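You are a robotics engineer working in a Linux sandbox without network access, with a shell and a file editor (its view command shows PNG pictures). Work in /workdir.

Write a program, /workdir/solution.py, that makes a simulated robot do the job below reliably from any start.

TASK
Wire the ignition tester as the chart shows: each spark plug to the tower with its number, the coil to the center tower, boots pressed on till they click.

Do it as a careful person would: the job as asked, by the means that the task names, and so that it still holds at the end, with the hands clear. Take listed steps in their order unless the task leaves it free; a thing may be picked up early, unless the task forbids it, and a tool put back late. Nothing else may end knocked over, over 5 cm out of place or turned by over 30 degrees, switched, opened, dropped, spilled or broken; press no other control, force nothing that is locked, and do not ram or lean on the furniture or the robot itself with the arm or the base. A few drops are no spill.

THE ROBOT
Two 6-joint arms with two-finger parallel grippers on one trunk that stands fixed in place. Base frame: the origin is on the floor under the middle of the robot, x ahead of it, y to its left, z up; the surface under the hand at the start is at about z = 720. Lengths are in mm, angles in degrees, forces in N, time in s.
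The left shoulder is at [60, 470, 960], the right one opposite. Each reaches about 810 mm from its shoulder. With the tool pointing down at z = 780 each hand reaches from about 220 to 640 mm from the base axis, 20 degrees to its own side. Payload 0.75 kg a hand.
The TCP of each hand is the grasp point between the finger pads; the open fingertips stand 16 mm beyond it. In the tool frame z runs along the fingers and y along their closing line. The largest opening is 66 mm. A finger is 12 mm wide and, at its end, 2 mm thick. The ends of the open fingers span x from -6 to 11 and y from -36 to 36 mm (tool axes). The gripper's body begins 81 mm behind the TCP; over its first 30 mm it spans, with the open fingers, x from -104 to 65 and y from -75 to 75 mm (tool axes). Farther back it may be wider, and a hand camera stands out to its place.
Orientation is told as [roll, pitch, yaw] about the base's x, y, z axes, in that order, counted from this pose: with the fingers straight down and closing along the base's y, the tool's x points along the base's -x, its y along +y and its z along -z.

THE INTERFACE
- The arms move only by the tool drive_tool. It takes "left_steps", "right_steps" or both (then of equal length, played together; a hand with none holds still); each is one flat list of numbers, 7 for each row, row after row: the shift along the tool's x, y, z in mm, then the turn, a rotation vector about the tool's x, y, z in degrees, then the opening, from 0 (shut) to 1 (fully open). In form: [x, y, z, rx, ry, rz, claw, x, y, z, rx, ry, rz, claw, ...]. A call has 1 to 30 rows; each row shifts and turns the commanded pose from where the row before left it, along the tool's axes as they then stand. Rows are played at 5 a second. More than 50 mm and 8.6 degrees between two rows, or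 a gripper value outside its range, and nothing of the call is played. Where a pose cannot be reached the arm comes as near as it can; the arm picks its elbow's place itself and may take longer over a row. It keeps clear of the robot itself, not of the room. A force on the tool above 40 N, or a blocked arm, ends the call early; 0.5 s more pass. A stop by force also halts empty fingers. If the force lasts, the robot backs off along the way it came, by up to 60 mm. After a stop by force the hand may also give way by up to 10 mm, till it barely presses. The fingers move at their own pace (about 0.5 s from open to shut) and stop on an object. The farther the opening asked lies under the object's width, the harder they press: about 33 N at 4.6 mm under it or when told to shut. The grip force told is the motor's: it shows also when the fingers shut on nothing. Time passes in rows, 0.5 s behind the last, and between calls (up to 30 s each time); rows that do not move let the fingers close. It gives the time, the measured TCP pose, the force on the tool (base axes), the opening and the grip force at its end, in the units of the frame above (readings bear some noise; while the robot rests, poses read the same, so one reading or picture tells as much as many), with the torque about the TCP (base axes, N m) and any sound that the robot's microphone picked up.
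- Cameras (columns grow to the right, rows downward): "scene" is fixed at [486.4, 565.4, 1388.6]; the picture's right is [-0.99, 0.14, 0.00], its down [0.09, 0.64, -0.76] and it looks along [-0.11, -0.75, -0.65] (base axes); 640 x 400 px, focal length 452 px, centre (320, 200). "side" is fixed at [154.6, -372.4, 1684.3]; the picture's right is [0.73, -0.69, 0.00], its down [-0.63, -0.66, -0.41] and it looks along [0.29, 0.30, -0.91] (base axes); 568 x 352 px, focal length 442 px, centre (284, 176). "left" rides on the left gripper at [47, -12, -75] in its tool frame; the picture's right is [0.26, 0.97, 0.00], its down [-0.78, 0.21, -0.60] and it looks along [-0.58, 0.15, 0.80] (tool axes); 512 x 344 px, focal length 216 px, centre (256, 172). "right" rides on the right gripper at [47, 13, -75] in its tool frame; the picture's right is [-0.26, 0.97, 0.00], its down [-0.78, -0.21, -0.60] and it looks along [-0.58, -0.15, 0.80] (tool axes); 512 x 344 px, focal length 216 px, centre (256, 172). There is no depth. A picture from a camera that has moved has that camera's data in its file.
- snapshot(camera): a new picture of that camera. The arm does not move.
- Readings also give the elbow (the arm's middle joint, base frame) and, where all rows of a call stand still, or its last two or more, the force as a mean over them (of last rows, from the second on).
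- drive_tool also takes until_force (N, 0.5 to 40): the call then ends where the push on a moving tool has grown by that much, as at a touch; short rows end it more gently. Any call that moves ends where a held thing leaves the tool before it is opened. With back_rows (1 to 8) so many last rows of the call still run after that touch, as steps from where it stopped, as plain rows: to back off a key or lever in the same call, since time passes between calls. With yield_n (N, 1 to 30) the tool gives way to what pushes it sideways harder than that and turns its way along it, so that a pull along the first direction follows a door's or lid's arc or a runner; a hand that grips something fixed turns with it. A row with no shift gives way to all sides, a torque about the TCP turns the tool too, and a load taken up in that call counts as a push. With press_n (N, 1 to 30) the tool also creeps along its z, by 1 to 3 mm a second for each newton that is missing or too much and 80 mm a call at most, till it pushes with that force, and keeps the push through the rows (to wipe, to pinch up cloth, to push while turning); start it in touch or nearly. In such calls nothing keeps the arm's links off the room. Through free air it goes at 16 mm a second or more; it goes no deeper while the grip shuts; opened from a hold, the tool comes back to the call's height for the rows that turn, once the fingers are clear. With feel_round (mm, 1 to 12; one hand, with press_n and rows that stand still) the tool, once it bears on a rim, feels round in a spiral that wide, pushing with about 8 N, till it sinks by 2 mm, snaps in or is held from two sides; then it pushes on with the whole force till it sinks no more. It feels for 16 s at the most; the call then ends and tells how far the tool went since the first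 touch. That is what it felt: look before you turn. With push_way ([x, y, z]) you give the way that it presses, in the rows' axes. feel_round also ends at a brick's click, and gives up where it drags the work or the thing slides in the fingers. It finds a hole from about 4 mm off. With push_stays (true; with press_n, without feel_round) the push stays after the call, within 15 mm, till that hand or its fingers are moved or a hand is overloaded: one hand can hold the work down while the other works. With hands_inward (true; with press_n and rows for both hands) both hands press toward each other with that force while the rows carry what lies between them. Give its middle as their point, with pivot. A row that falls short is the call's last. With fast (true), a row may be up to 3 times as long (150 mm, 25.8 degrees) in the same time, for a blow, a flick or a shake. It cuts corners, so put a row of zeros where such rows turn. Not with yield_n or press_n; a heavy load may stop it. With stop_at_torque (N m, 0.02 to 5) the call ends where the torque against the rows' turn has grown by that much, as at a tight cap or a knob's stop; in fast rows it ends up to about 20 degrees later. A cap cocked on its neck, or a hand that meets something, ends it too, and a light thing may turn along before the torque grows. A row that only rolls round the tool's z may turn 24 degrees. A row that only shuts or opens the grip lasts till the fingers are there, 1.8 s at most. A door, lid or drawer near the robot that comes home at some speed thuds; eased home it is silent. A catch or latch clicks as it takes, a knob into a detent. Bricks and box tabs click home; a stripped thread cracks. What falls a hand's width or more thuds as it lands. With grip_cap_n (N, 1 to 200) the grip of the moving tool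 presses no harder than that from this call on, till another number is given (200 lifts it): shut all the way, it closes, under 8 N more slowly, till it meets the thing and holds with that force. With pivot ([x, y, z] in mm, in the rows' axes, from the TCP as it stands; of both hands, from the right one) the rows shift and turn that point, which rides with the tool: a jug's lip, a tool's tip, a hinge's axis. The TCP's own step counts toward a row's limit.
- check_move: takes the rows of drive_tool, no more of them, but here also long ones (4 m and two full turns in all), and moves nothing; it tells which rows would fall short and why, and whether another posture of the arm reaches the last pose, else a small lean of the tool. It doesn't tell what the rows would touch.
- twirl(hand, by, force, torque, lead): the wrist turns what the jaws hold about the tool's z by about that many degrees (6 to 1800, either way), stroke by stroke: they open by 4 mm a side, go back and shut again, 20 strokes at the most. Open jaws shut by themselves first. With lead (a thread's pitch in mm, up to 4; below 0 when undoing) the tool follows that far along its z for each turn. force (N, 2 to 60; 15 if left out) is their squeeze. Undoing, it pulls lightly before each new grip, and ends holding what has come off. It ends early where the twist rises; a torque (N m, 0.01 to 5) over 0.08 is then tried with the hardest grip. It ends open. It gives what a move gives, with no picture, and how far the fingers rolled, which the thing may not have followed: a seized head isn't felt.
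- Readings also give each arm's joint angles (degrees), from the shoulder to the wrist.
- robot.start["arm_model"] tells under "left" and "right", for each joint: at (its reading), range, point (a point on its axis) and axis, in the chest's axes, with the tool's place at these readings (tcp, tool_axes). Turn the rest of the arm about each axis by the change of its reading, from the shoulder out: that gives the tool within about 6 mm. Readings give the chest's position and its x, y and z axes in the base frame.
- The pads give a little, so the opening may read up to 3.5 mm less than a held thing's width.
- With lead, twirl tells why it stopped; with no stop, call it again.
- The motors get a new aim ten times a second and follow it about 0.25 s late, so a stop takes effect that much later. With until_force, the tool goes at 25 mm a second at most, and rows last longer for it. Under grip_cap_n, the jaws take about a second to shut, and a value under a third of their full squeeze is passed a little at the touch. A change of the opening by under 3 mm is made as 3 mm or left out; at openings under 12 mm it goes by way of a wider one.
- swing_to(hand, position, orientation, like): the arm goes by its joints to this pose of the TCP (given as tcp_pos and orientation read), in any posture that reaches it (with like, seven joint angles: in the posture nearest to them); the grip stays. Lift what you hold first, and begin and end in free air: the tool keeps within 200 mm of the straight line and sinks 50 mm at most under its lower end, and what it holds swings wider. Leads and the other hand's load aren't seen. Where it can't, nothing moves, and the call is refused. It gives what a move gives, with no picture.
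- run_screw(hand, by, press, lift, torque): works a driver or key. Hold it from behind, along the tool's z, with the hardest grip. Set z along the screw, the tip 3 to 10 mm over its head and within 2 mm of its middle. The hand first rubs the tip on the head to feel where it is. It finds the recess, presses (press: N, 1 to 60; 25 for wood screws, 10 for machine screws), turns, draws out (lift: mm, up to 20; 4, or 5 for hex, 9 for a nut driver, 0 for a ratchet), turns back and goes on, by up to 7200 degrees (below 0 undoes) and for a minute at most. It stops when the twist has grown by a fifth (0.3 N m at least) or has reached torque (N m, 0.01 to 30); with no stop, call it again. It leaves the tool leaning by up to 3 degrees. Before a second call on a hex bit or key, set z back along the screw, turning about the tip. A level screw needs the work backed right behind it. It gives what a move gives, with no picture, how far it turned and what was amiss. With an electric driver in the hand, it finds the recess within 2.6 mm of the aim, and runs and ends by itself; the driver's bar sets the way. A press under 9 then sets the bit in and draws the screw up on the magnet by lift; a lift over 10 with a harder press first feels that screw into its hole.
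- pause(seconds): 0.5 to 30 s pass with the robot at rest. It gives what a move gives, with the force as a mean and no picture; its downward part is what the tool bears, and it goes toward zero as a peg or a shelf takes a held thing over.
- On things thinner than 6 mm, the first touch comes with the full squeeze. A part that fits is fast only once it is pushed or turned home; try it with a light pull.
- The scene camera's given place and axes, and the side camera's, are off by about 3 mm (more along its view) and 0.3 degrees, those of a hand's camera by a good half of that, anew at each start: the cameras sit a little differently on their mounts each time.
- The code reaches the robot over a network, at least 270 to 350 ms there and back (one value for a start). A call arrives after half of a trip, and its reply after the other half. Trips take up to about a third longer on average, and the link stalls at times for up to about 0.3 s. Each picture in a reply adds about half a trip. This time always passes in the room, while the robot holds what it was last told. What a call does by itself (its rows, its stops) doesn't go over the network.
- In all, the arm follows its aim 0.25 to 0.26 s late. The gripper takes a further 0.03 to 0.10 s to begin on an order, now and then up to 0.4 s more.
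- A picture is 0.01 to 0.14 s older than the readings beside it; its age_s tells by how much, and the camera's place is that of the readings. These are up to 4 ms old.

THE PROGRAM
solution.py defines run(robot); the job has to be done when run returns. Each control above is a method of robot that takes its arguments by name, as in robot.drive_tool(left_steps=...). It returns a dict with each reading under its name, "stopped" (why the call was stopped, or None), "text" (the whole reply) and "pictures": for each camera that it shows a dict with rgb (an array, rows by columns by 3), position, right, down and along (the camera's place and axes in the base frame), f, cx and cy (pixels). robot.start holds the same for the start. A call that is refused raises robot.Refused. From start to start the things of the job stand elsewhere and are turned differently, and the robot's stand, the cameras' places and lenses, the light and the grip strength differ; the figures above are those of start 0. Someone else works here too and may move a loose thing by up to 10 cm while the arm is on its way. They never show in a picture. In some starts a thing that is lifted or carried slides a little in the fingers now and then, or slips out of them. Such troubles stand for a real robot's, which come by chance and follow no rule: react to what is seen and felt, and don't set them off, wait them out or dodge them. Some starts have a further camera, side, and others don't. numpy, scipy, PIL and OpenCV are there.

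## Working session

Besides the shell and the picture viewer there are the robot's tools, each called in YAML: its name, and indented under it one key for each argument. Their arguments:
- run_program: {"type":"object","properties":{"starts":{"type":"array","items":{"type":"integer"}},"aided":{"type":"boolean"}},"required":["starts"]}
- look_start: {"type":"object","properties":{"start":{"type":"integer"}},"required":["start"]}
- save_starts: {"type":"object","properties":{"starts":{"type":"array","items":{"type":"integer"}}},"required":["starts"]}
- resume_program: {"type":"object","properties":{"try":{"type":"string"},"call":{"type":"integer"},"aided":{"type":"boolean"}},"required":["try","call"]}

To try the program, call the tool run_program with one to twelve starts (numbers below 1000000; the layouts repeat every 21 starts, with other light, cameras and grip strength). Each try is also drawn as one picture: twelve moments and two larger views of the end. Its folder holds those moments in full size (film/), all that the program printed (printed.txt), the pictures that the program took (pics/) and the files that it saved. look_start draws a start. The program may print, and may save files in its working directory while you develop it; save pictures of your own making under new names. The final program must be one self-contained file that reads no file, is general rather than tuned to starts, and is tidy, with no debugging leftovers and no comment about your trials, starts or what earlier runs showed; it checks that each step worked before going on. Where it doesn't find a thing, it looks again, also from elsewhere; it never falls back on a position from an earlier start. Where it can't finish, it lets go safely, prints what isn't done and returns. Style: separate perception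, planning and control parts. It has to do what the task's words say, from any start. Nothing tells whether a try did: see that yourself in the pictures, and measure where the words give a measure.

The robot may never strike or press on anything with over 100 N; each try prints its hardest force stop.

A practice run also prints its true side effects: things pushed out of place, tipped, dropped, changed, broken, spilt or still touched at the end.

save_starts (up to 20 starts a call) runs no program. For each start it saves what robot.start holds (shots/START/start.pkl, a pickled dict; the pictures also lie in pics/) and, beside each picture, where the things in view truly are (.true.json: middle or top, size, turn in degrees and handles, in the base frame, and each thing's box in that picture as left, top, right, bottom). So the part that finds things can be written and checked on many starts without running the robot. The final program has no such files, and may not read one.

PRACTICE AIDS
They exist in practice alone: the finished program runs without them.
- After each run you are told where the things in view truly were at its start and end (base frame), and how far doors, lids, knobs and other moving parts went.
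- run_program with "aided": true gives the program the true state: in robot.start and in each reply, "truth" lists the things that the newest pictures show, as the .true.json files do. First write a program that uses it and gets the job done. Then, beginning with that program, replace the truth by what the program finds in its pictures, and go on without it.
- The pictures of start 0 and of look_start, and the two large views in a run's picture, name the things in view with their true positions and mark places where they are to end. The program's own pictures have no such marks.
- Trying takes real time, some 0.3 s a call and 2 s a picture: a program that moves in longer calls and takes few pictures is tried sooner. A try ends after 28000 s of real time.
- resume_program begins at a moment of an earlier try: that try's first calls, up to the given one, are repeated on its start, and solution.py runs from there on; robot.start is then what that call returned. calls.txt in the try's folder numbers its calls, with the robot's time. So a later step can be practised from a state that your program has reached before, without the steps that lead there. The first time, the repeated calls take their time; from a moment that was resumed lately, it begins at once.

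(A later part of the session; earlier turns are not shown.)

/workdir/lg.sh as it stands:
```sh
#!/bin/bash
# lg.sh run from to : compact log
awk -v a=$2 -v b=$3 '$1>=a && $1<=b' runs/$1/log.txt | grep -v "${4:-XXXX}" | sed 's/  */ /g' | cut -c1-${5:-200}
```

View /workdir/v/m.png

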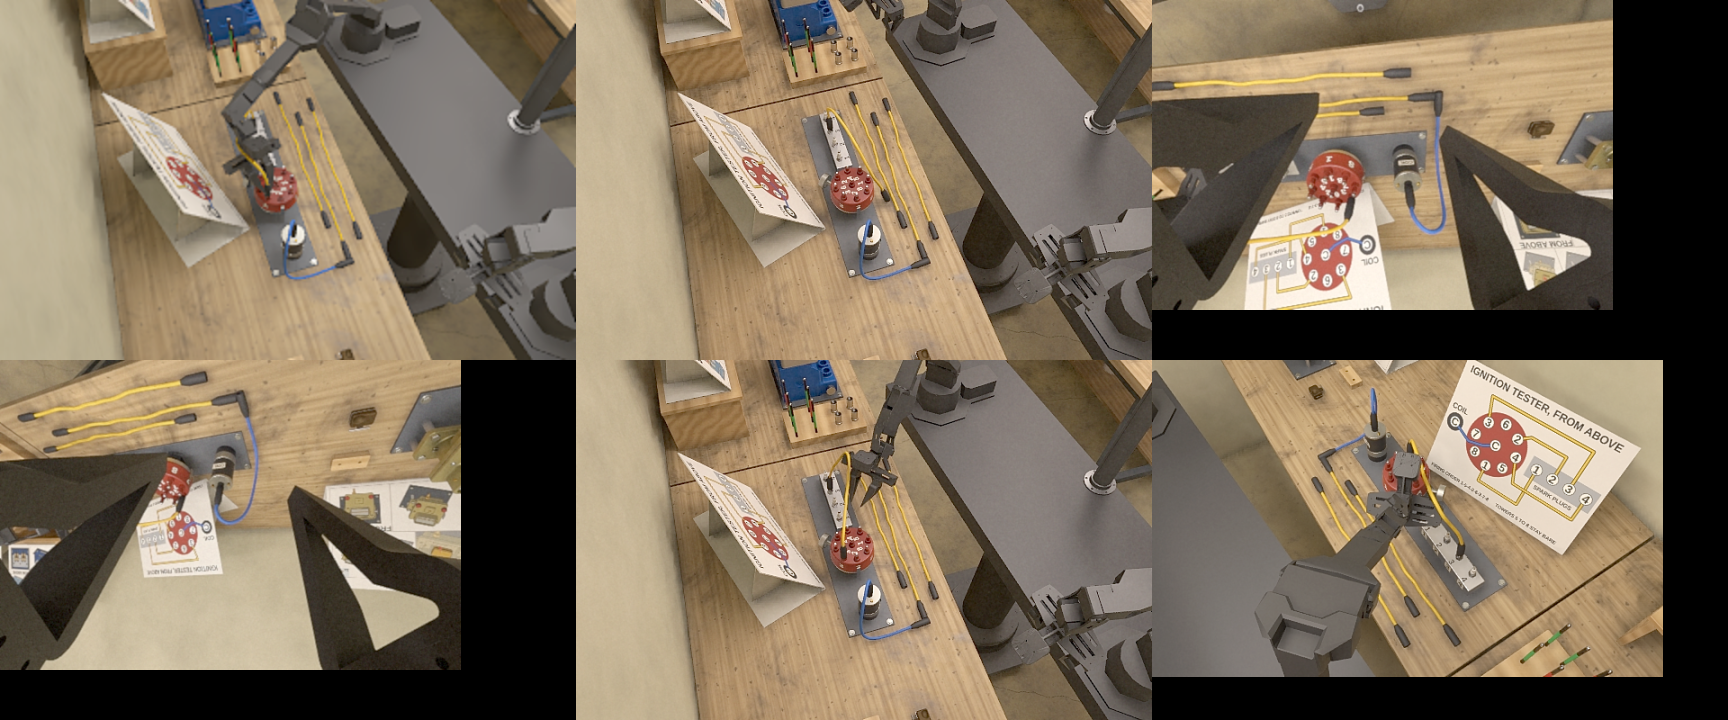

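```bash
cd /workdir && for s in 27 58 5 17 4; do echo "== $s"; awk '/ plan /{p=$3" "$4} / pr /{last=$0; if(a){print "     after",$0; a=0}} /path/{a=0} /heard/{if(p~/plug/){getline n; print p, "|", last, "|", n; a=1}}' runs/023_start$s/log.txt | sed 's/  */ /g; s/\[ /[/g' | sed -E 's/(pr \[[^]]*\]) \[[^]]*\] (\[[^]]*\]) \[[^]]*\]/\1 \2/g'; done
```

```text
== 27
plug 3 | 113 pr [0.1 -0.1 -19. ] [0.3 0.7 24.7] | 114 pr [0.3 -0.1 -20.6] [0.2 -0.1 28.5]
plug 2 | 343 pr [0.5 -0. -17.8] [1.5 1.8 29.8] | 345 pr [-0.4 -0.5 -21.7] [4. 2.4 25.5]
 after 346 pr [-0.5 -0.5 -23.1] [2.3 1.3 26.5]
plug 4 | 602 pr [-1.4 -0.7 -20.6] [-1.9 -2.1 29. ] | 603 pr [-1.2 -1. -22.5] [1.4 -0.4 33. ]
plug 1 | 760 pr [0.5 0.1 -17.3] [0. -0.2 25. ] | 762 pr [-0.2 -0.5 -21.1] [1.8 1.4 26.5]
== 58
plug 3 | 82 pr [-0.2 -0.6 -18.2] [-5.7 -0.8 28.1] | 84 pr [-0.8 -0.6 -21.3] [1.4 0.2 27.7]
plug 2 | 248 pr [0.4 -0.3 -16.9] [-1.4 -0. 24.3] | 249 pr [-0.7 -0.7 -20.8] [2.5 1.2 25.3]
 after 250 pr [-0.7 -0.8 -21.8] [-0.3 -0.4 26.3]
plug 4 | 738 pr [-1. 0.1 -20.3] [-3.6 -2.5 24.1] | 740 pr [-1.2 -0.1 -22.8] [1.6 -0.3 26.3]
plug 1 | 907 pr [-1.2 -0.1 -18.1] [-0.2 1.3 21.5] | 908 pr [-1.7 -0.2 -23.3] [1.5 -0.9 21.9]
== 5
plug 3 | 81 pr [0.8 -0.6 -16.4] [-5.2 -1.4 27.3] | 83 pr [-0.4 -0.7 -21.3] [1.9 0.6 26.5]
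plug 2 | 269 pr [-0.6 -1.3 -18.8] [1.9 3.6 36.5] | 270 pr [-0.6 -1.4 -19.6] [-0.7 2. 32.9]
plug 4 | 591 pr [0.9 -0.2 -17.1] [-2.7 0. 28.3] | 592 pr [-0.4 -0.7 -22.2] [3.8 2.7 28.3]
plug 1 | 760 pr [-0.4 -0.9 -18.6] [-0.6 -2.5 22.7] | 762 pr [-0.4 -1.1 -21.5] [3. 3.7 20.7]
 after 763 pr [-0.5 -1.1 -22.2] [-0.3 -0.9 21.6]
== 17
plug 3 | 82 pr [-0.8 -1. -17.6] [-3. -0.2 22.1] | 84 pr [-1.3 -1.5 -20.3] [-0.5 -0.1 25.9]
 after 85 pr [-1.3 -1.4 -20.9] [-1.9 -1. 26.3]
plug 2 | 254 pr [-1.2 -0.4 -19.1] [0.5 1.1 22.8] | 255 pr [-1. -0.2 -22.2] [-2.3 -3. 23. ]
 after 257 pr [-1.2 -0.6 -22.3] [-2.1 -1.1 25.3]
plug 4 | 511 pr [-0.9 -0.8 -19. ] [-3.2 -0.7 26.6] | 513 pr [-1. -0.7 -21. ] [-1.1 1.1 25.9]
 after 514 pr [-0.8 -0.8 -21.8] [2.5 1.4 27.8]
plug 1 | 682 pr [0.2 -0.4 -17.9] [-1.4 -1.7 25.4] | 683 pr [-0.4 -0.5 -21.7] [1.1 0.6 25.7]
 after 684 pr [-0.3 -0.4 -23.5] [-1.2 -2.1 28.3]
== 4
plug 3 | 90 pr [0.8 -0.1 -17.2] [-2.4 0.2 23.4] | 92 pr [0.3 -0.5 -20.6] [1. 0.1 25.8]
 after 93 pr [0.5 -0.2 -21. ] [-2.5 0.1 29.4]
plug 2 | 259 pr [0.1 -0.3 -17.7] [-0.2 -1.9 22.1] | 260 pr [0. -0.3 -21.2] [2. 0.2 18.9]
 after 262 pr [0. -0.1 -21.1] [-2.1 -3.2 21.7]
plug 4 | 539 pr [1. 0.1 -16.1] [2. 2.5 26.6] | 540 pr [-0.4 -0.4 -21.2] [2.1 1.9 23.3]
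 after 542 pr [-0.5 -0.6 -22.2] [-0. -1. 25.7]
plug 1 | 708 pr [0.3 -0.3 -15.9] [-5.1 -5.1 20.8] | 710 pr [-0.3 -0.5 -19.6] [0.6 0.4 21.9]
 after 711 pr [-0.7 -0.1 -22.1] [2.6 2. 20.5]
```

```bash
cd /workdir && t=$(grep "plan center" runs/023_start58/log.txt | head -1 | cut -d' ' -f1); ./lg.sh 023_start58 $t $((t+330)) "look\| pr \| al \|boot [0-8]\|path\|seatings" 150 | head -60; grep -h "offer\|taking" runs/023*/log.txt
```

```text
366 boot 9 y [-95. 186. 9.] [-0. 10. -0.] 0.75 mate 6 8.44 0.95
366 option both hands left [-116. 266. 9.] 10.47 grasp 2.29 60 84.0 -1 22.0 rel 0.52
366 plan center tower left [-116. 266. 9.] both hands 10.47 [-56.9 248.6 9.1]
387 down [ -0.9 3. -19.3 0.1 -0.1 0.3] [ 0.4 -0.3 4.2]
389 down [-0.3 2.5 -6.7 0.2 -0. 0.3] [ 1.6 -2.5 4.2]
390 down [-1.1 -2. 0.7 0.2 -0.1 -0.2] [ 1.9 -2.6 3.6]
391 down [-0.2 -2.7 2.5 -0.1 -0.2 -0.4] [-5.9 7.1 4.5]
393 width 0.0
393 SETBACK center tower the fingers closed to 0 mm
428 boot 9 y [-94. 183. 9.] [-0.9 10. 0. ] 0.81 mate 6 9.85 0.99
428 option both hands left [-116. 264. 9.] 13.13 grasp 2.25 85 84.0 -1 22.0 rel 0.76
428 plan center tower left [-116. 264. 9.] both hands 13.13 [-60.2 249.3 9. ]
445 down [ -0.2 -2.5 -17.6 -0.3 0. 0.4] [-14.9 11.4 4.6]
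446 down [-1.2 -0.5 -7.2 -0.1 0.1 0.1] [-15.3 12.2 4.7]
448 down [-2.9 2.5 -2.6 0.6 0.7 -0. ] [ 2.1 -0.9 4.7]
449 down [-2. 1.7 -1.8 0.4 0.4 -0.1] [-1.6 1.3 5.3]
451 width 0.0
451 SETBACK center tower the fingers closed to 0 mm
486 boot 9 y [-94. 185. 9.] [-0.8 10. 0. ] 0.81 mate 6 9.66 0.96
486 option both hands left [-125. 248. 9.] 10.01 grasp 2.63 60 84.0 -1 22.0 rel 0.41
486 plan center tower left [-125. 248. 9.] both hands 10.01 [-68.1 236.9 4. ]
505 down [ 0.5 -0.2 -18.4 0.1 0. 0.1] [-9.3 8.2 5.1]
506 down [ 0.1 0.3 -6.8 0.1 -0. 0.2] [-8.9 8.9 5.7]
507 down [-0.5 0.8 0.1 0.2 0. 0.1] [-9. 9.3 6.7]
507 down [-0.5 0.8 0.1 0.2 0. 0.1] [-9. 9.3 6.7]
509 width 0.0
509 SETBACK center tower the fingers closed to 0 mm
544 boot 9 y [-95. 185. 9.] [-0.7 10. 0. ] 0.79 mate 6 8.94 0.99
544 option both hands left [-129. 246. 9.] 12.94 grasp 2.42 85 84.0 -1 22.0 rel 0.66
544 plan center tower left [-129. 246. 9.] both hands 12.94 [-71.5 240.2 4. ]
562 down [ 1. -1.9 -18. -0.3 -0.1 0.3] [-15.3 13. 4.2]
563 down [ 0.4 0.8 -6.8 0.3 -0.2 0.1] [-13.5 11.2 5.2]
564 down [-1.6 1.4 -0.9 0.5 0.4 0.2] [-2. 1.6 3. ]
565 down [ 0.6 -0.6 2.6 -0. -0.3 -0.3] [ 0.6 -0.6 2.6]
567 width 5.7
583 meeting 3.61 [-176.8 131.4 102.1] [-4.7 -0.8 -8.8] 3.14
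594 offer 2 0.94 14.77 [ 1.6 -14. -1.6]
594 taking 2.11 110.27
598 closer 0.89 [-3.5 -8.6 0.8] 3.27 1.0
600 down [ 6.7 16.5 -4. 0.2 0.2 0.6] [-8.8 -8.4 2.6]
602 down [ 3.6 6.5 -0.2 0.1 0.1 -0.1] [-9.3 -9.2 4.2]
603 down [ 0.4 0.1 0.8 0.1 0. -0.1] [-8.9 -8.5 3.2]
603 down [ 0.4 0.1 0.8 0.1 0. -0.1] [-8.9 -8.5 3.2]
605 width 16.7
628 seating -20.48 1.33 [ 46.6 40.6 68. -51.8 61. 90.4]
628 hold [20.1 -0.6 23.9] 51.81 0.8
632 hold [20.1 -0.6 24.1] 51.71 0.73
652 ! ['heard: snap']
686 boot 9 y [-148. 179. 9.] [-0.2 10. 0. ] 0.79 mate 7 8.64 0.95
686 option direct right [-148. -270. 9.] 4.45 grasp 0.25 60 32.0 1 32.0 rel 3.03
686 option direct right [ -73. -264. 9.] 9.32 grasp 3.71 54 32.0 1 32.0 rel 4.17
686 option direct right [-94. 185. 9.] 34.41 grasp 4.53 60 32.0 1 32.0 rel 28.72
686 option direct right [-148. 179. 9.] 33.6 grasp 0.35 60 32.0 1 32.0 rel 32.09
686 plan plug 4 right [-148. -270. 9.] direct 4.45 [-148. -263.7 9. ]
197 offer 2 0.96 5.04 [1.1 8.7 1.3]
197 taking 3.36 131.55
366 offer 3 0.97 12.03 [-10.6 -10.2   3.8]
366 taking 6.4 119.79
510 offer 2 0.99 1.87 [-0.6 -3.6 -1.5]
510 taking 2.5 121.79
516 offer 3 0.96 6.91 [-4.7  7.1  1.5]
516 taking 8.02 129.9
667 offer 3 1.0 6.73 [  2.9 -11.4   0.7]
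667 taking 2.88 120.87
439 offer 3 0.77 7.42 [  3.7 -17.2   1.9]
439 taking 4.61 158.33
973 offer 2 0.98 10.71 [-8.2  0.   6.9]
973 taking 2.21 118.62
368 offer 3 0.95 7.05 [-8.4  3.9  3. ]
368 taking 9.22 130.35
594 offer 2 0.94 14.77 [  1.6 -14.   -1.6]
594 taking 2.11 110.27
```

```bash
cd /workdir && ls && wc -l src/*.py && cat build.py sub.py lg.sh
```

```text
__pycache__
ana1.pkl
ana1.py
ana2.py
ba0.py
build.py
dev.py
devlog.py
dump.py
ed1.py
ed2.py
exp10.py
exp12.py
fit.pkl
fitmodel.py
holds.py
init_poses.pkl
lay.py
lg.sh
model0.py
mont.py
offl.py
pics
pk.py
probe.py
prs.py
rect.py
rs.py
runs
rv.py
rz.py
sdata.py
shots
solution.py
src
src_v015
src_v017
src_v018
src_v023
start0
sub.py
sv.py
t1.py
t10.py
t11.py
t12.py
t13.py
t14.py
t15.py
t16.py
t17.py
t18.py
t19.py
t2.py
t20.py
t21.py
t22.py
t23.py
t24.py
t25.py
t26.py
t27.py
t28.py
t3.py
t30.py
t31.py
t32.py
t33.py
t34.py
t35.py
t4.py
t5.py
t6.py
t7.py
t8.py
t9.py
v
xlib.py
xrig.py
zoom.py
    88 src/a_geom.py
    49 src/b_shapes.py
    76 src/c_models.py
   207 src/d_vision.py
   419 src/e_survey.py
    75 src/k_arm.py
    70 src/l_calib.py
   447 src/m_plan.py
   124 src/n_strategy.py
   235 src/p_control.py
   170 src/q_press.py
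   189 src/r_handle.py
   128 src/t_task.py
  2277 total
import glob,re,sys
final='final' in sys.argv
out=[]
for f in sorted(glob.glob('/workdir/src/*.py')):
    ls=[l for l in open(f).read().split('\n') if not (l.endswith('# DEV') and (final or re.match(r'from [a-z]_\w+ import \*',l)))]
    out.append('\n'.join(ls).strip('\n'))
open('/workdir/solution.py','w').write('\n\n\n'.join(out)+'\n')
def sub(f,a,b):
    f='/workdir/src/'+f+'.py';s=open(f).read();assert s.count(a)==1,(f,a,s.count(a));open(f,'w').write(s.replace(a,b))
#!/bin/bash
# lg.sh run from to : compact log
awk -v a=$2 -v b=$3 '$1>=a && $1<=b' runs/$1/log.txt | grep -v "${4:-XXXX}" | sed 's/  */ /g' | cut -c1-${5:-200}
```

```bash
cd /workdir && cat src/m_plan.py
```

```text
from e_survey import *  # DEV
from l_calib import *  # DEV

SEATED_DEPTH = 23.0
GRIP_FROM_MOUTH = 32.0
STANDOFF = 32.0
ARCH_SPANS = (230.0, 280.0, 330.0)
NO_SPHERES = np.zeros((0, 4))
RANDOM = np.random.default_rng(0)


def grasp_pose(point, way, side, lean, beyond):
    """The tool that takes a rod at the point from the given side, with its camera toward the rod's way.

    The fingers lean away from that way by the angle lean, and the rod lies some mm beyond the TCP.
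    """
    cos, sin = bearing(lean)[:2]
    x, z = sin * way - cos * side, cos * way + sin * side
    return pose(np.stack([x, np.cross(z, x), z], 1), point - beyond * side)


def nominal_hold(lean, beyond=7.0, from_mouth=GRIP_FROM_MOUTH, sign=1):
    """A boot's frame in the tool frame after a grasp as planned, with the camera toward the mouth or (-1) away."""
    return invert(grasp_pose(EZ * from_mouth, -sign * EZ, EX, lean, beyond)) @ boot_frame(np.zeros(3), -EZ)


def hold_of(grasp):
    return nominal_hold(grasp.lean, grasp.beyond, grasp.from_mouth, grasp.sign)


def seat_pose(held, tip, heading, height, back=0.0):
    """The tool that holds the boot upright, its mouth at the height over the tip, pointing along the heading."""
    way, ahead = -held[:3, 2], bearing(heading)
    side = unit(np.cross(way, EY))
    axes = np.stack([-EZ, np.cross(ahead, -EZ), ahead], 1) @ np.stack([way, np.cross(side, way), side])
    return pose(axes, tip + EZ * height - ahead * back - axes @ held[:3, 3])


def seated_boot(post, colour):
    """A boot on its post, with the stub of cable that rises from it."""
    mouth = COIL_MOUTH if post == "coil" else POST_TIPS[post] - EZ * SEATED_DEPTH
    boot = Boot(mouth, -EZ, colour, post=post)
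    boot.path = boot.tail + np.outer(np.arange(0, 70, 8), EZ)
    return boot


def bad_footing(post_place, end):
    """How awkwardly a free end may come to rest, as its lead arches from a post toward it and springs in or out."""
    x, y = (post_place[:2] + np.outer(ARCH_SPANS, unit(np.subtract(end, post_place)[:2]))).T
    off_table = np.maximum(TABLE_EDGE + 30 - x, 0) + np.maximum(-400 - y, 0)
    by_tester = np.clip(x + 105, 0, 100) * np.where(np.abs(y + 20) < 60, 1.0, 0.4)
    return np.mean(0.25 * off_table + 0.1 * by_tester)


def trailed(end, way_points):
    """Where a lead's free end is dragged as the other one is raised from the first point and goes by the rest.

    Turning the raised boot twists the lead, which swings it a little toward the tester.
    """
    end, way_points = end[:2], np.array(way_points)[:, :2]
    for leg, (start, goal) in enumerate(zip(way_points, way_points[1:])):
        lengths = np.linspace(ARCH_SPANS[-1] if leg else norm(start - end), ARCH_SPANS[-1], 8)
        for held, length in zip(np.linspace(start, goal, 8), lengths):
            end = held + unit(end - held) * min(norm(end - held), length)
    arch = np.r_[end - way_points[-1], 0]
    return np.r_[way_points[-1], 0] + turn(-10 * np.sign(arch[1]) * EZ) @ arch


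def detours(boot, post):
    """Points by which a loose lead's boot may go to the post, costed by where its other end will stay."""
    tip = POST_TIPS[post]
    vias = [tip + [x, y, 0] for x in range(0, -211, -30) for y in (0, -40, -80)]
    costs = [bad_footing(tip, trailed(boot.mate.middle, [boot.middle, via, tip])) for via in vias]
    return sorted((Choice(cost + 0.004 * norm(via - tip) + 0.3 * (via != tip).any(), via=via)
                   for cost, via in zip(costs, vias)), key=lambda detour: detour.cost)


def beads(start, end, radius):
    """Spheres (x, y, z, radius) along a line."""
    count = int(norm(np.subtract(end, start)) / (0.8 * radius)) + 2
    return np.c_[np.linspace(start, end, count), [radius] * count]


def arm_spheres(calibration, joints, opening):
    """Spheres that cover an arm and its gripper."""
    tool, (shoulder, elbow, wrist) = calibration.skeleton(joints)
    share = np.linspace(0, 1, 8)[:, None] ** 1.4
    hand = [(1 - share) * [4, side * (opening / 2 + 1), 11, 7] + share * [1, side * (opening / 2 + 18), -58, 30]
            for side in (-1, 1)]
    hand = np.vstack(hand + [beads((0, -58, -87), (0, 58, -87), 30), [[43, 0, -79, 34]],
                             beads((-7, 0, -120), (-7, 0, -190), 44), beads((-55, 0, -112), (-92, 0, -112), 36)])
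    hand = np.c_[apply(tool, hand[:, :3]), hand[:, 3] + 5]
    return np.vstack([beads(shoulder, elbow, 75), beads(elbow, wrist, 55), hand])


class Body:
    """The gripper, and the boot in it, in the tool frame."""

    def __init__(self, opening, held=None, tips=True):
        fingers = finger_parts(opening) + pad_parts(opening)
        parts = wrist_parts() + [part for part in fingers if tips or part.corners[:, 2].max() < 0]
        if held is not None:
            parts.append(rod(held[:3, 3], apply(held, EZ * BOOT_LENGTH), BOOT_RADIUS))
        self.normals = np.vstack([part.normals for part in parts])
        self.offsets = np.concatenate([part.offsets for part in parts])
        self.firsts = np.cumsum([0] + [len(part.normals) for part in parts[:-1]])
        skin = np.vstack([np.linspace(*part.corners[edge], int(norm(np.subtract(*part.corners[edge])) / 28) + 2)
                          for part in parts for edge in part.edges])
        self.skin = skin[np.unique(np.round(skin / 4), axis=0, return_index=True)[1]]

    @staticmethod
    @functools.lru_cache(maxsize=None)
    def bare(opening, tips=True):
        return Body(opening, tips=tips)

    def distance(self, points):
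        return np.maximum.reduceat(points @ self.normals.T - self.offsets, self.firsts, axis=-1).min(-1)


class Obstacles:
    """What an arm must keep clear of, and the leads, which it should disturb little."""

    LIMB_RADIUS = 38.0

    def __init__(self, origin, boots, other_arm, carried=None, wanted=None):
        self.to_base, self.other_arm = invert(origin), other_arm
        pins, soft = [], [np.zeros((0, 5))]
        for name, tip in POST_TIPS.items():
            pins += [beads(tip - EZ * 20, tip - EZ * 4, 5), beads(tip - EZ * 36, tip - EZ * 28, 8)]
        weighted = lambda spheres, weight: np.c_[spheres, np.broadcast_to(weight, len(spheres))]
        for k, boot in enumerate(boots):
            spheres = beads(boot.mouth - 6 * boot.way, boot.tail + 14 * boot.way, BOOT_RADIUS)
            if boot.post:
                pins += [spheres, beads(boot.tail + 7 * boot.way, boot.tail + 3 * boot.way, 6.5)]
            elif boot is not carried and boot is not wanted:
                soft.append(weighted(spheres, 1.5))
            lead = (boot, boot.mate)
            if boot.mate not in boots[:k] and (carried is None or carried not in lead):
                own = wanted is not None and wanted in lead
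                soft.append(weighted(np.c_[boot.path, [CABLE_RADIUS] * len(boot.path)], 0.4 if own else 1.0))
        self.pins, self.soft = np.vstack(pins), np.vstack(soft)

    def solid_distance(self, points):
        """Distance to the table, the tester's bulk, the robot's platform and the zones of other things."""
        x, y, z = np.moveaxis(points, -1, 0)
        most = lambda *values: np.max(np.broadcast_arrays(*values), 0)
        slab = lambda xs, ys, top: most(xs[0] - x, x - xs[1], ys[0] - y, y - ys[1], z - top)
        drum = lambda centre, radius, top: most(np.hypot(x - centre[0], y - centre[1]) - radius, z - top)
        in_base = apply(self.to_base, points)
        return np.min([most(z, TABLE_EDGE - 12 - x), slab((-55, 70), (-334, 205), PLATE_TOP), slab((-31, 15), (-306, -102), 41),
                       drum((0, 0), 59, 108), drum(COIL_MOUTH, 28, 119), drum((55, -65), 30, 92),
                       most(85 + 0.3 * z - x, z - 320), most(y + 440, z - 185, -140 - x),
                       most(400 - y, z - 35, -140 - x), most(505 - y, z - 230, -140 - x),
                       most(in_base[..., 0] - 165, in_base[..., 2] - 836)], 0)

    def check(self, body, tools, limbs, margin):
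        """For each posture the least clearance of hard things, and how far it gets within the margin of leads."""
        axes, places = tools[:, :3, :3], tools[:, None, :3, 3]
        forearm = limbs[:, 2:] + np.linspace(0, 1, 7)[:, None] * (limbs[:, 1:2] - limbs[:, 2:])
        hard = np.minimum(self.solid_distance(body.skin @ axes.transpose(0, 2, 1) + places).min(1),
                          self.solid_distance(forearm).min(1) - self.LIMB_RADIUS)

        def gaps(spheres):
            local = (spheres[:, :3] - places) @ axes
            result = np.maximum(np.abs(local - [-26, 0, -90]) - [90, 76, 112], 0).max(-1) - spheres[:, 3]
            near = result < 30
            result[near] = body.distance(local[near]) - np.broadcast_to(spheres[:, 3], near.shape)[near]
            apart = np.sum(forearm ** 2, -1)[..., None] - 2 * forearm @ spheres[:, :3].T
            apart = np.sqrt(np.maximum(apart.min(1) + np.sum(spheres[:, :3] ** 2, 1), 0))
            return np.minimum(result, apart - spheres[:, 3] - self.LIMB_RADIUS)

        soft = np.maximum(np.reshape(margin, (-1, 1)) - gaps(self.soft), 0) @ self.soft[:, 4]
        return np.minimum(hard, gaps(np.vstack([self.pins, self.other_arm])).min(1)), soft

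    def in_jaws(self, tool, opening):
        """How much of other leads would be pinched as well."""
        local = apply(invert(tool), self.soft[:, :3])
        within = np.all(np.abs(local - [1, 0, -2]) < np.add([7, opening / 2, 18], self.soft[:, 3:4] - 1), 1)
        return np.sum(within & (self.soft[:, 4] >= 1))


class Choice:
    """A planned action and its cost."""

    def __init__(self, cost, **details):
        self.cost = cost
        self.__dict__.update(details)


def cheapest(choices):
    return min((choice for choice in choices if choice is not None), key=lambda choice: choice.cost, default=None)


class Planner:
    """Plans grasps, seatings and paths for one arm."""

    JOINT_ROOM = 5.0
    CLEARANCE = 24.0
    LEASH = 345.0
    LEANS = (48, 54, 60, 66)

    def __init__(self, calibration, obstacles, joints):
        self.calibration, self.obstacles, self.joints = calibration, obstacles, joints

    def beside(self, other_arm):
        """The same planner with the other arm elsewhere."""
        obstacles = copy.copy(self.obstacles)
        obstacles.other_arm = other_arm
        return Planner(self.calibration, obstacles, self.joints)

    def _chains(self, tools):
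        """The runs of postures that go through these poses without a flip of the wrist."""
        for first in self.calibration.postures(tools[0], self.JOINT_ROOM):
            chain = [first]
            for tool in tools[1:]:
                posture = self.calibration.posture(tool, chain[-1], self.JOINT_ROOM)
                if posture is None or np.abs(posture - chain[-1]).max() > 50:
                    break
                chain.append(posture)
            else:
                yield np.array(chain)

    def _judge(self, tools, body, margin):
        """The best run of postures through the poses: its strain as the cost, its clearances, its touch on leads."""
        options = []
        for chain in self._chains(tools):
            placed, limbs = self.calibration.skeleton(chain)
            span, bend = norm(limbs[:, 2] - limbs[:, 0]).max(), np.abs(chain[:, 4]).min()
            if span < 600:
                strain = 0.2 * max(0, span - 570) + 0.08 * max(0, 35 - bend) + 0.3 * max(0, 10 - bend)
                strain += 0.004 * np.abs(chain[0] - self.joints)[3:].sum()
                options.append(Choice(strain, chain=chain, placed=placed, limbs=limbs))
        best = cheapest(options)
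        if best is not None:
            best.hard, best.soft = self.obstacles.check(body, best.placed, best.limbs, margin)
        return best

    def seating(self, held, post):
        """The best heading from which to press the held boot onto the post."""
        tip, body, options = POST_TIPS[post], Body.bare(25.0), []
        reach = tip - apply(self.calibration.origin(), self.calibration.model.shoulder)
        for heading in np.degrees(np.arctan2(reach[1], reach[0])) + np.arange(-96, 97, 6):
            tools = [seat_pose(held, tip, heading, height) for height in (30, 0, -SEATED_DEPTH - 1)]
            found = self._judge(tools + [tools[-1] @ pose(position=-40 * EZ)], body, 6.0)
            if found is not None and found.hard.min() > 0.5:
                cost = found.cost + 0.8 * max(0, 8 - found.hard.min()) + 0.015 * found.soft.sum()
                options.append(Choice(cost, heading=heading, posture=found.chain[0]))
        return cheapest(options)

    def seatings(self, post):
        """The seating for each lean of the fingers; it costs more if a little more lean would spoil it."""
        found = {lean: self.seating(nominal_hold(lean), post) for lean in (*self.LEANS, self.LEANS[-1] + 6)}
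        return {lean: 0.7 * found[lean].cost + 0.3 * (found[lean + 6].cost if found[lean + 6] else 15)
                for lean in self.LEANS if found[lean]}

    def grasp_tool(self, point, way, side, lean, skew, opening, thickness):
        """A grasp that goes as deep as the ground allows, or None if that is too shallow."""
        side = unit(side - way * (side @ way))
        way = turn(side * skew) @ way
        pads = np.vstack([part.corners for part in pad_parts(opening)])
        beyond = np.arange(6.0, 16.1 - thickness / 4, 0.5)
        places = apply(grasp_pose(point, way, side, lean, 0), pads) - beyond[:, None, None] * side
        beyond = beyond[self.obstacles.solid_distance(places).min(1) > 0.3]
        if len(beyond):
            cost = 0.8 * max(0, beyond[0] - 17.5 + thickness / 2) + 0.1 * abs(skew)
            return Choice(cost, tool=grasp_pose(point, way, side, lean, beyond[0]), point=point, way=way, side=side,
                          lean=lean, skew=skew, opening=opening, thickness=thickness, beyond=beyond[0],
                          sign=1, from_mouth=GRIP_FROM_MOUTH)

    def grasp(self, point, way, lean, thickness=2 * BOOT_RADIUS, held_from=None):
        """The best way to take a boot or a cable at this point; opposite the side it is held from twists the lead."""
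        if point[2] < 19 and point[0] > TABLE_EDGE:
            turns = [(roll, skew) for roll in (0, -5, 5, -10, 10) for skew in (0, -14, 14)]
        else:
            turns = [(roll, 0) for roll in range(-180, 180, 12)]
        best, down = None, unit(np.cross(way, np.cross(-EZ + 0.01 * EX, way)))
        for spare, penalty in ((14, 0.0), (8, 1.2), (22, 1.5)):
            body, trunk = Body.bare(thickness + spare), Body.bare(thickness + spare, False)
            for roll, skew in turns if best is None or best.cost > penalty else ():
                plan = self.grasp_tool(point, way, turn(way * roll) @ down, lean, skew, thickness + spare, thickness)
                if plan is None or best is not None and plan.cost + penalty > best.cost:
                    continue
                found = self._judge([shifted(plan.tool, -plan.side * back) for back in (STANDOFF, 14, 0)], body, 2.0)
                if found is None or found.hard.min() < 0 or found.hard[:2].min() < 3:
                    continue
                room = self.obstacles.check(trunk, found.placed, found.limbs, 0.0)[0].min()
                plan.cost += penalty + 0.5 * found.cost + 0.6 * max(0, 10 - room) + 0.12 * found.soft.sum()
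                plan.cost += 5 * self.obstacles.in_jaws(plan.tool, plan.opening)
                plan.cost += 0 if held_from is None else 0.05 * max(0, angle_between(plan.side, held_from) - 100)
                plan.posture = found.chain[0]
                best = cheapest([best, plan])
        return best

    def transfer(self, boot, seatings):
        """The best grasp of the boot for one of the seatings, with both costs, or None."""
        best = None
        for lean in sorted(seatings, key=seatings.get):
            if best is None or best.cost > seatings[lean] + 0.5:
                grasp = self.grasp(boot.mouth - GRIP_FROM_MOUTH * boot.way, boot.way, lean, held_from=boot.held_from)
                best = cheapest([best, grasp and Choice(grasp.cost + seatings[lean], grasp=grasp)])
        return best

    def handle(self, boot, steps, sign):
        """The best grasp some steps along the lead (none: on the boot), the camera toward the mouth or away."""
        if steps == 0:
            point, way, thickness = boot.mouth - GRIP_FROM_MOUTH * boot.way, boot.way, 2 * BOOT_RADIUS
        else:
            point, way = boot.path[steps - 1:steps + 2].mean(0), unit(boot.path[steps - 2] - boot.path[steps + 2])
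            thickness = 2 * CABLE_RADIUS
            if point[2] < 9 and abs(way[2]) < 0.2 and point[0] > TABLE_EDGE:
                point[2], way = CABLE_RADIUS, unit(way * [1, 1, 0])
        grasp = cheapest(self.grasp(point, sign * way, lean, thickness) for lean in (60, 85))
        if grasp:
            grasp.sign, grasp.from_mouth = sign, BOOT_LENGTH + steps * Survey.STRIDE if steps else GRIP_FROM_MOUTH
            grasp.cost += 0.035 * (grasp.from_mouth - GRIP_FROM_MOUTH)
        return grasp

    def offers(self, held, anchor, count=700):
        """Poses in front of the tester in which a boot can be held out to the other hand, the best first."""
        body, found = Body(2 * CABLE_RADIUS, held), []
        now = self.calibration.tool(self.joints)
        for rotation in Rotation.random(count, random_state=RANDOM).as_matrix():
            rotation = rotation if rotation[2, 2] > 0 else rotation @ turn(EX * 180)
            frame = pose(rotation, RANDOM.uniform([-240, -160, 70], [-100, 220, 220]))
            tool, shown = frame @ invert(held), Boot(frame[:3, 3], -frame[:3, 2], anchor.colour)
            toward, shown.held_from = anchor.tail + 80 * EZ - shown.tail, frame[:3, 1]
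            if norm(tool[:3, 3] - anchor.tail) > self.LEASH - 50 or shown.way @ unit(toward) > 0.1:
                continue
            judged = self._judge([tool, tool @ pose(position=-50 * EZ)], body, 10.0)
            if judged is not None and judged.hard[0] > self.CLEARANCE and judged.hard[1] > 0:
                cost = judged.cost + 0.05 * judged.soft[0] + 1.5 * (1 + shown.way @ unit(toward))
                cost += 0.006 * norm(turn_vector(tool[:3, :3] @ now[:3, :3].T))
                found.append(Choice(0.5 * cost, posture=judged.chain[0], shown=shown))
        return sorted(found, key=lambda offer: offer.cost)

    def landings(self, grasp, boot, others, count=260):
        """Places in front of the tester where the boot can be laid down with this grasp, the best first."""
        mate, found = boot.mate, []
        for _ in range(count):
            target = RANDOM.uniform([-180, -380, BOOT_RADIUS], [-105, 200, BOOT_RADIUS])
            away = target - (mate.middle if mate else boot.middle - 400 * boot.way)
            flat = turn(EZ * RANDOM.normal(0, 15)) @ unit(away * [1, 1, 0])
            way = unit(flat - EZ * RANDOM.uniform(0, 0.7 if mate and mate.post else 0.2))
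            side = turn(way * RANDOM.uniform(-55, 55)) @ unit(np.cross(way, np.cross(-EZ, way)))
            point = target - way * (grasp.from_mouth - BOOT_LENGTH / 2) + EZ * (14 - 26 * way[2])
            tool = grasp_pose(point, grasp.sign * way, side, grasp.lean, grasp.beyond)
            low, high = (230, 300) if mate and mate.post else (420, 700)
            cost = 0.05 * max(0, low - norm(away)) + 0.2 * max(0, norm(away) - high)
            cost += 0.012 * norm(turn_vector(tool[:3, :3] @ grasp.tool[:3, :3].T)) + 0.004 * norm(target - boot.middle)
            cost += bad_footing(mate.middle, target) if mate and mate.post else 0
            cost += sum(0.1 * max(0, 70 - norm(other.middle - target)) for other in others + [boot])
            cost += 0.15 * max(0, 25 - norm(self.obstacles.soft[:, :3] - target).min(initial=25))
            stance = self.stance(tool, Body.bare(grasp.opening), 3.0)
            if stance:
                landed = Boot(target + flat * BOOT_LENGTH / 2, flat, boot.colour)
                found.append(Choice(cost + 0.5 * stance.cost, tool=tool, posture=stance.posture, landed=landed))
        return sorted(found, key=lambda landing: landing.cost)

    def hover(self, held, place, near):
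        """A posture, not far from the given one, in which the held boot is upright over the place."""
        body, tools = Body.bare(25.0), [seat_pose(held, place, heading, 30) for heading in range(-180, 180, 15)]
        stances = filter(None, (self.stance(tool, body) for tool in tools))
        return cheapest(Choice(stance.cost + 0.015 * np.abs(stance.posture - near).sum(), posture=stance.posture)
                        for stance in stances)

    def glances(self, target):
        """Up to three postures in which the camera looks at the target from different sides."""
        body, chosen = Body.bare(66.0), []
        options = [(self.stance(tool_pose(np.r_[target[:2], 0] + EZ * height - 110 * bearing(yaw), [0, -15, yaw]), body), yaw)
                   for yaw in range(-180, 180, 30) for height in (210, 290)]
        for stance, yaw in sorted((option for option in options if option[0]), key=lambda option: option[0].cost):
            if len(chosen) < 3 and all(bearing(yaw) @ bearing(other) < 0.6 for _, other in chosen):
                chosen.append((stance, yaw))
        return [stance for stance, _ in sorted(chosen, key=lambda option: option[1])]

    def peeks(self, grasp):
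        """Up to three postures, farther off than for the grasp, in which the camera sees its place from different sides."""
        pivot, chosen = pose(position=grasp.point), []
        for roll, tilt in ((-35, 0), (35, 0), (-20, 15), (20, 15), (0, -20), (0, 20), (0, 0), (-55, 0), (55, 0)):
            swing = pivot @ pose(turn(grasp.way * roll + grasp.tool[:3, 1] * tilt)) @ invert(pivot)
            tool = swing @ shifted(grasp.tool, -grasp.side * (STANDOFF + 30))
            stance = self.stance(tool, Body.bare(66.0))
            if stance and stance.cost < 4 and all(norm(tool[:3, 3] - other.tool[:3, 3]) > 24 for other in chosen):
                chosen.append(stance)
        return chosen[:3]

    def stance(self, tool, body, clearance=15.0):
        """The posture for a pose in free air, if there is room for it."""
        found = self._judge([tool], body, 8.0)
        if found is not None and found.hard[0] > clearance:
            return Choice(found.cost + 0.1 * found.soft[0], tool=tool, posture=found.chain[0])

    @staticmethod
    def _course(nodes):
        """The nodes with two more wherever the wrist goes through straight: there it does nothing but bend."""
        course = [nodes[0]]
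        for a, b in zip(nodes, nodes[1:]):
            if a[4] * b[4] < 0:
                straight = a + (b - a) * a[4] / (a[4] - b[4])
                course += [np.r_[straight[:4], np.clip(end[4], -11, 13), straight[5]] for end in (a, b)]
            course.append(b)
        return course

    def _path_cost(self, nodes, body, boot):
        course = self._course(nodes)
        legs = [np.linspace(a, b, int(np.max(np.abs(b - a) / [2.2, 2.2, 2.2, 6, 5, 7])) + 2)[1:]
                for a, b in zip(course, course[1:])]
        tools, limbs = self.calibration.skeleton(np.vstack([nodes[0]] + legs))
        strides = np.r_[0, norm(np.diff(tools[:, :3, 3], axis=0)) + 60 * norm(np.diff(tools[:, :3, 1], axis=0))]
        gone = np.cumsum(strides)
        left = gone[-1] - gone
        hard, soft = self.obstacles.check(body, tools, limbs, np.minimum(14, 2 + 0.2 * np.minimum(gone, left)))
        wanted = np.minimum(self.CLEARANCE, np.minimum(hard[0] + 0.3 * gone, hard[-1] + 0.3 * left) - 2)
        short = np.maximum(wanted - hard, 0)
        clear = np.all(hard > np.minimum(0.4 * wanted, wanted - 2))
        if boot and boot.mate and boot.mate.post:
            leash = norm(tools[:, :3, 3] - boot.mate.tail)
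            over = np.maximum(leash - max(self.LEASH, leash[0] + 8, leash[-1] + 8), 0)
            short, clear = short + over, clear and over.max() < 20
        elif boot:
            short += 0.015 * np.maximum(tools[:, 2, 3] - tools[[0, -1], 2, 3].max() - 15, 0)
        trouble = (0.02 * short + 0.003 * soft) @ strides + (0 if clear else 200)
        trouble += sum(0.1 * max(0, 12 - abs(via[4])) for via in nodes[1:-1])
        return Choice(trouble + 0.004 * gone[-1], trouble=trouble, clear=clear, nodes=nodes)

    def path(self, goal, body, boot=None):
        """Postures from the present one to the goal, or None.

        A held boot stays within reach of its seated mate, or so low that a loose one is not lifted off the table.
        """
        start, model = self.joints, self.calibration.model
        best = self._path_cost([start, goal], body, boot)
        for attempt in range(220):
            if best.trouble < 0.3 + 0.01 * attempt or best.clear and attempt >= 110:
                break
            if attempt % 3 < 2 or len(best.nodes) == 2 or attempt < 24:
                lift = RANDOM.uniform([-130, -60, -10], [10, 60, 170]) * RANDOM.uniform(0.3, 1.2)
                shares = RANDOM.uniform([0, 0.7], [0.3, 1]) if attempt % 2 else RANDOM.uniform(0, 1, 1)
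                mixed = [start + (goal - start) * share for share in shares]
                vias = [self.calibration.posture(shifted(self.calibration.tool(q), lift + RANDOM.normal(0, 20, 3)),
                                                 q, self.JOINT_ROOM) for q in mixed]
            else:
                vias = [q + RANDOM.normal(0, [3, 4, 5, 8, 8, 10]) for q in best.nodes[1:-1]]
            if all(q is not None and model.room(q) > self.JOINT_ROOM for q in vias):
                best = cheapest([best, self._path_cost([start, *vias, goal], body, boot)])
        note("path", attempt, round(best.trouble, 1), best.clear, *[q.round().astype(int).tolist() for q in best.nodes])  # DEV
        return self._course(best.nodes)[1:] if best.clear else None
```

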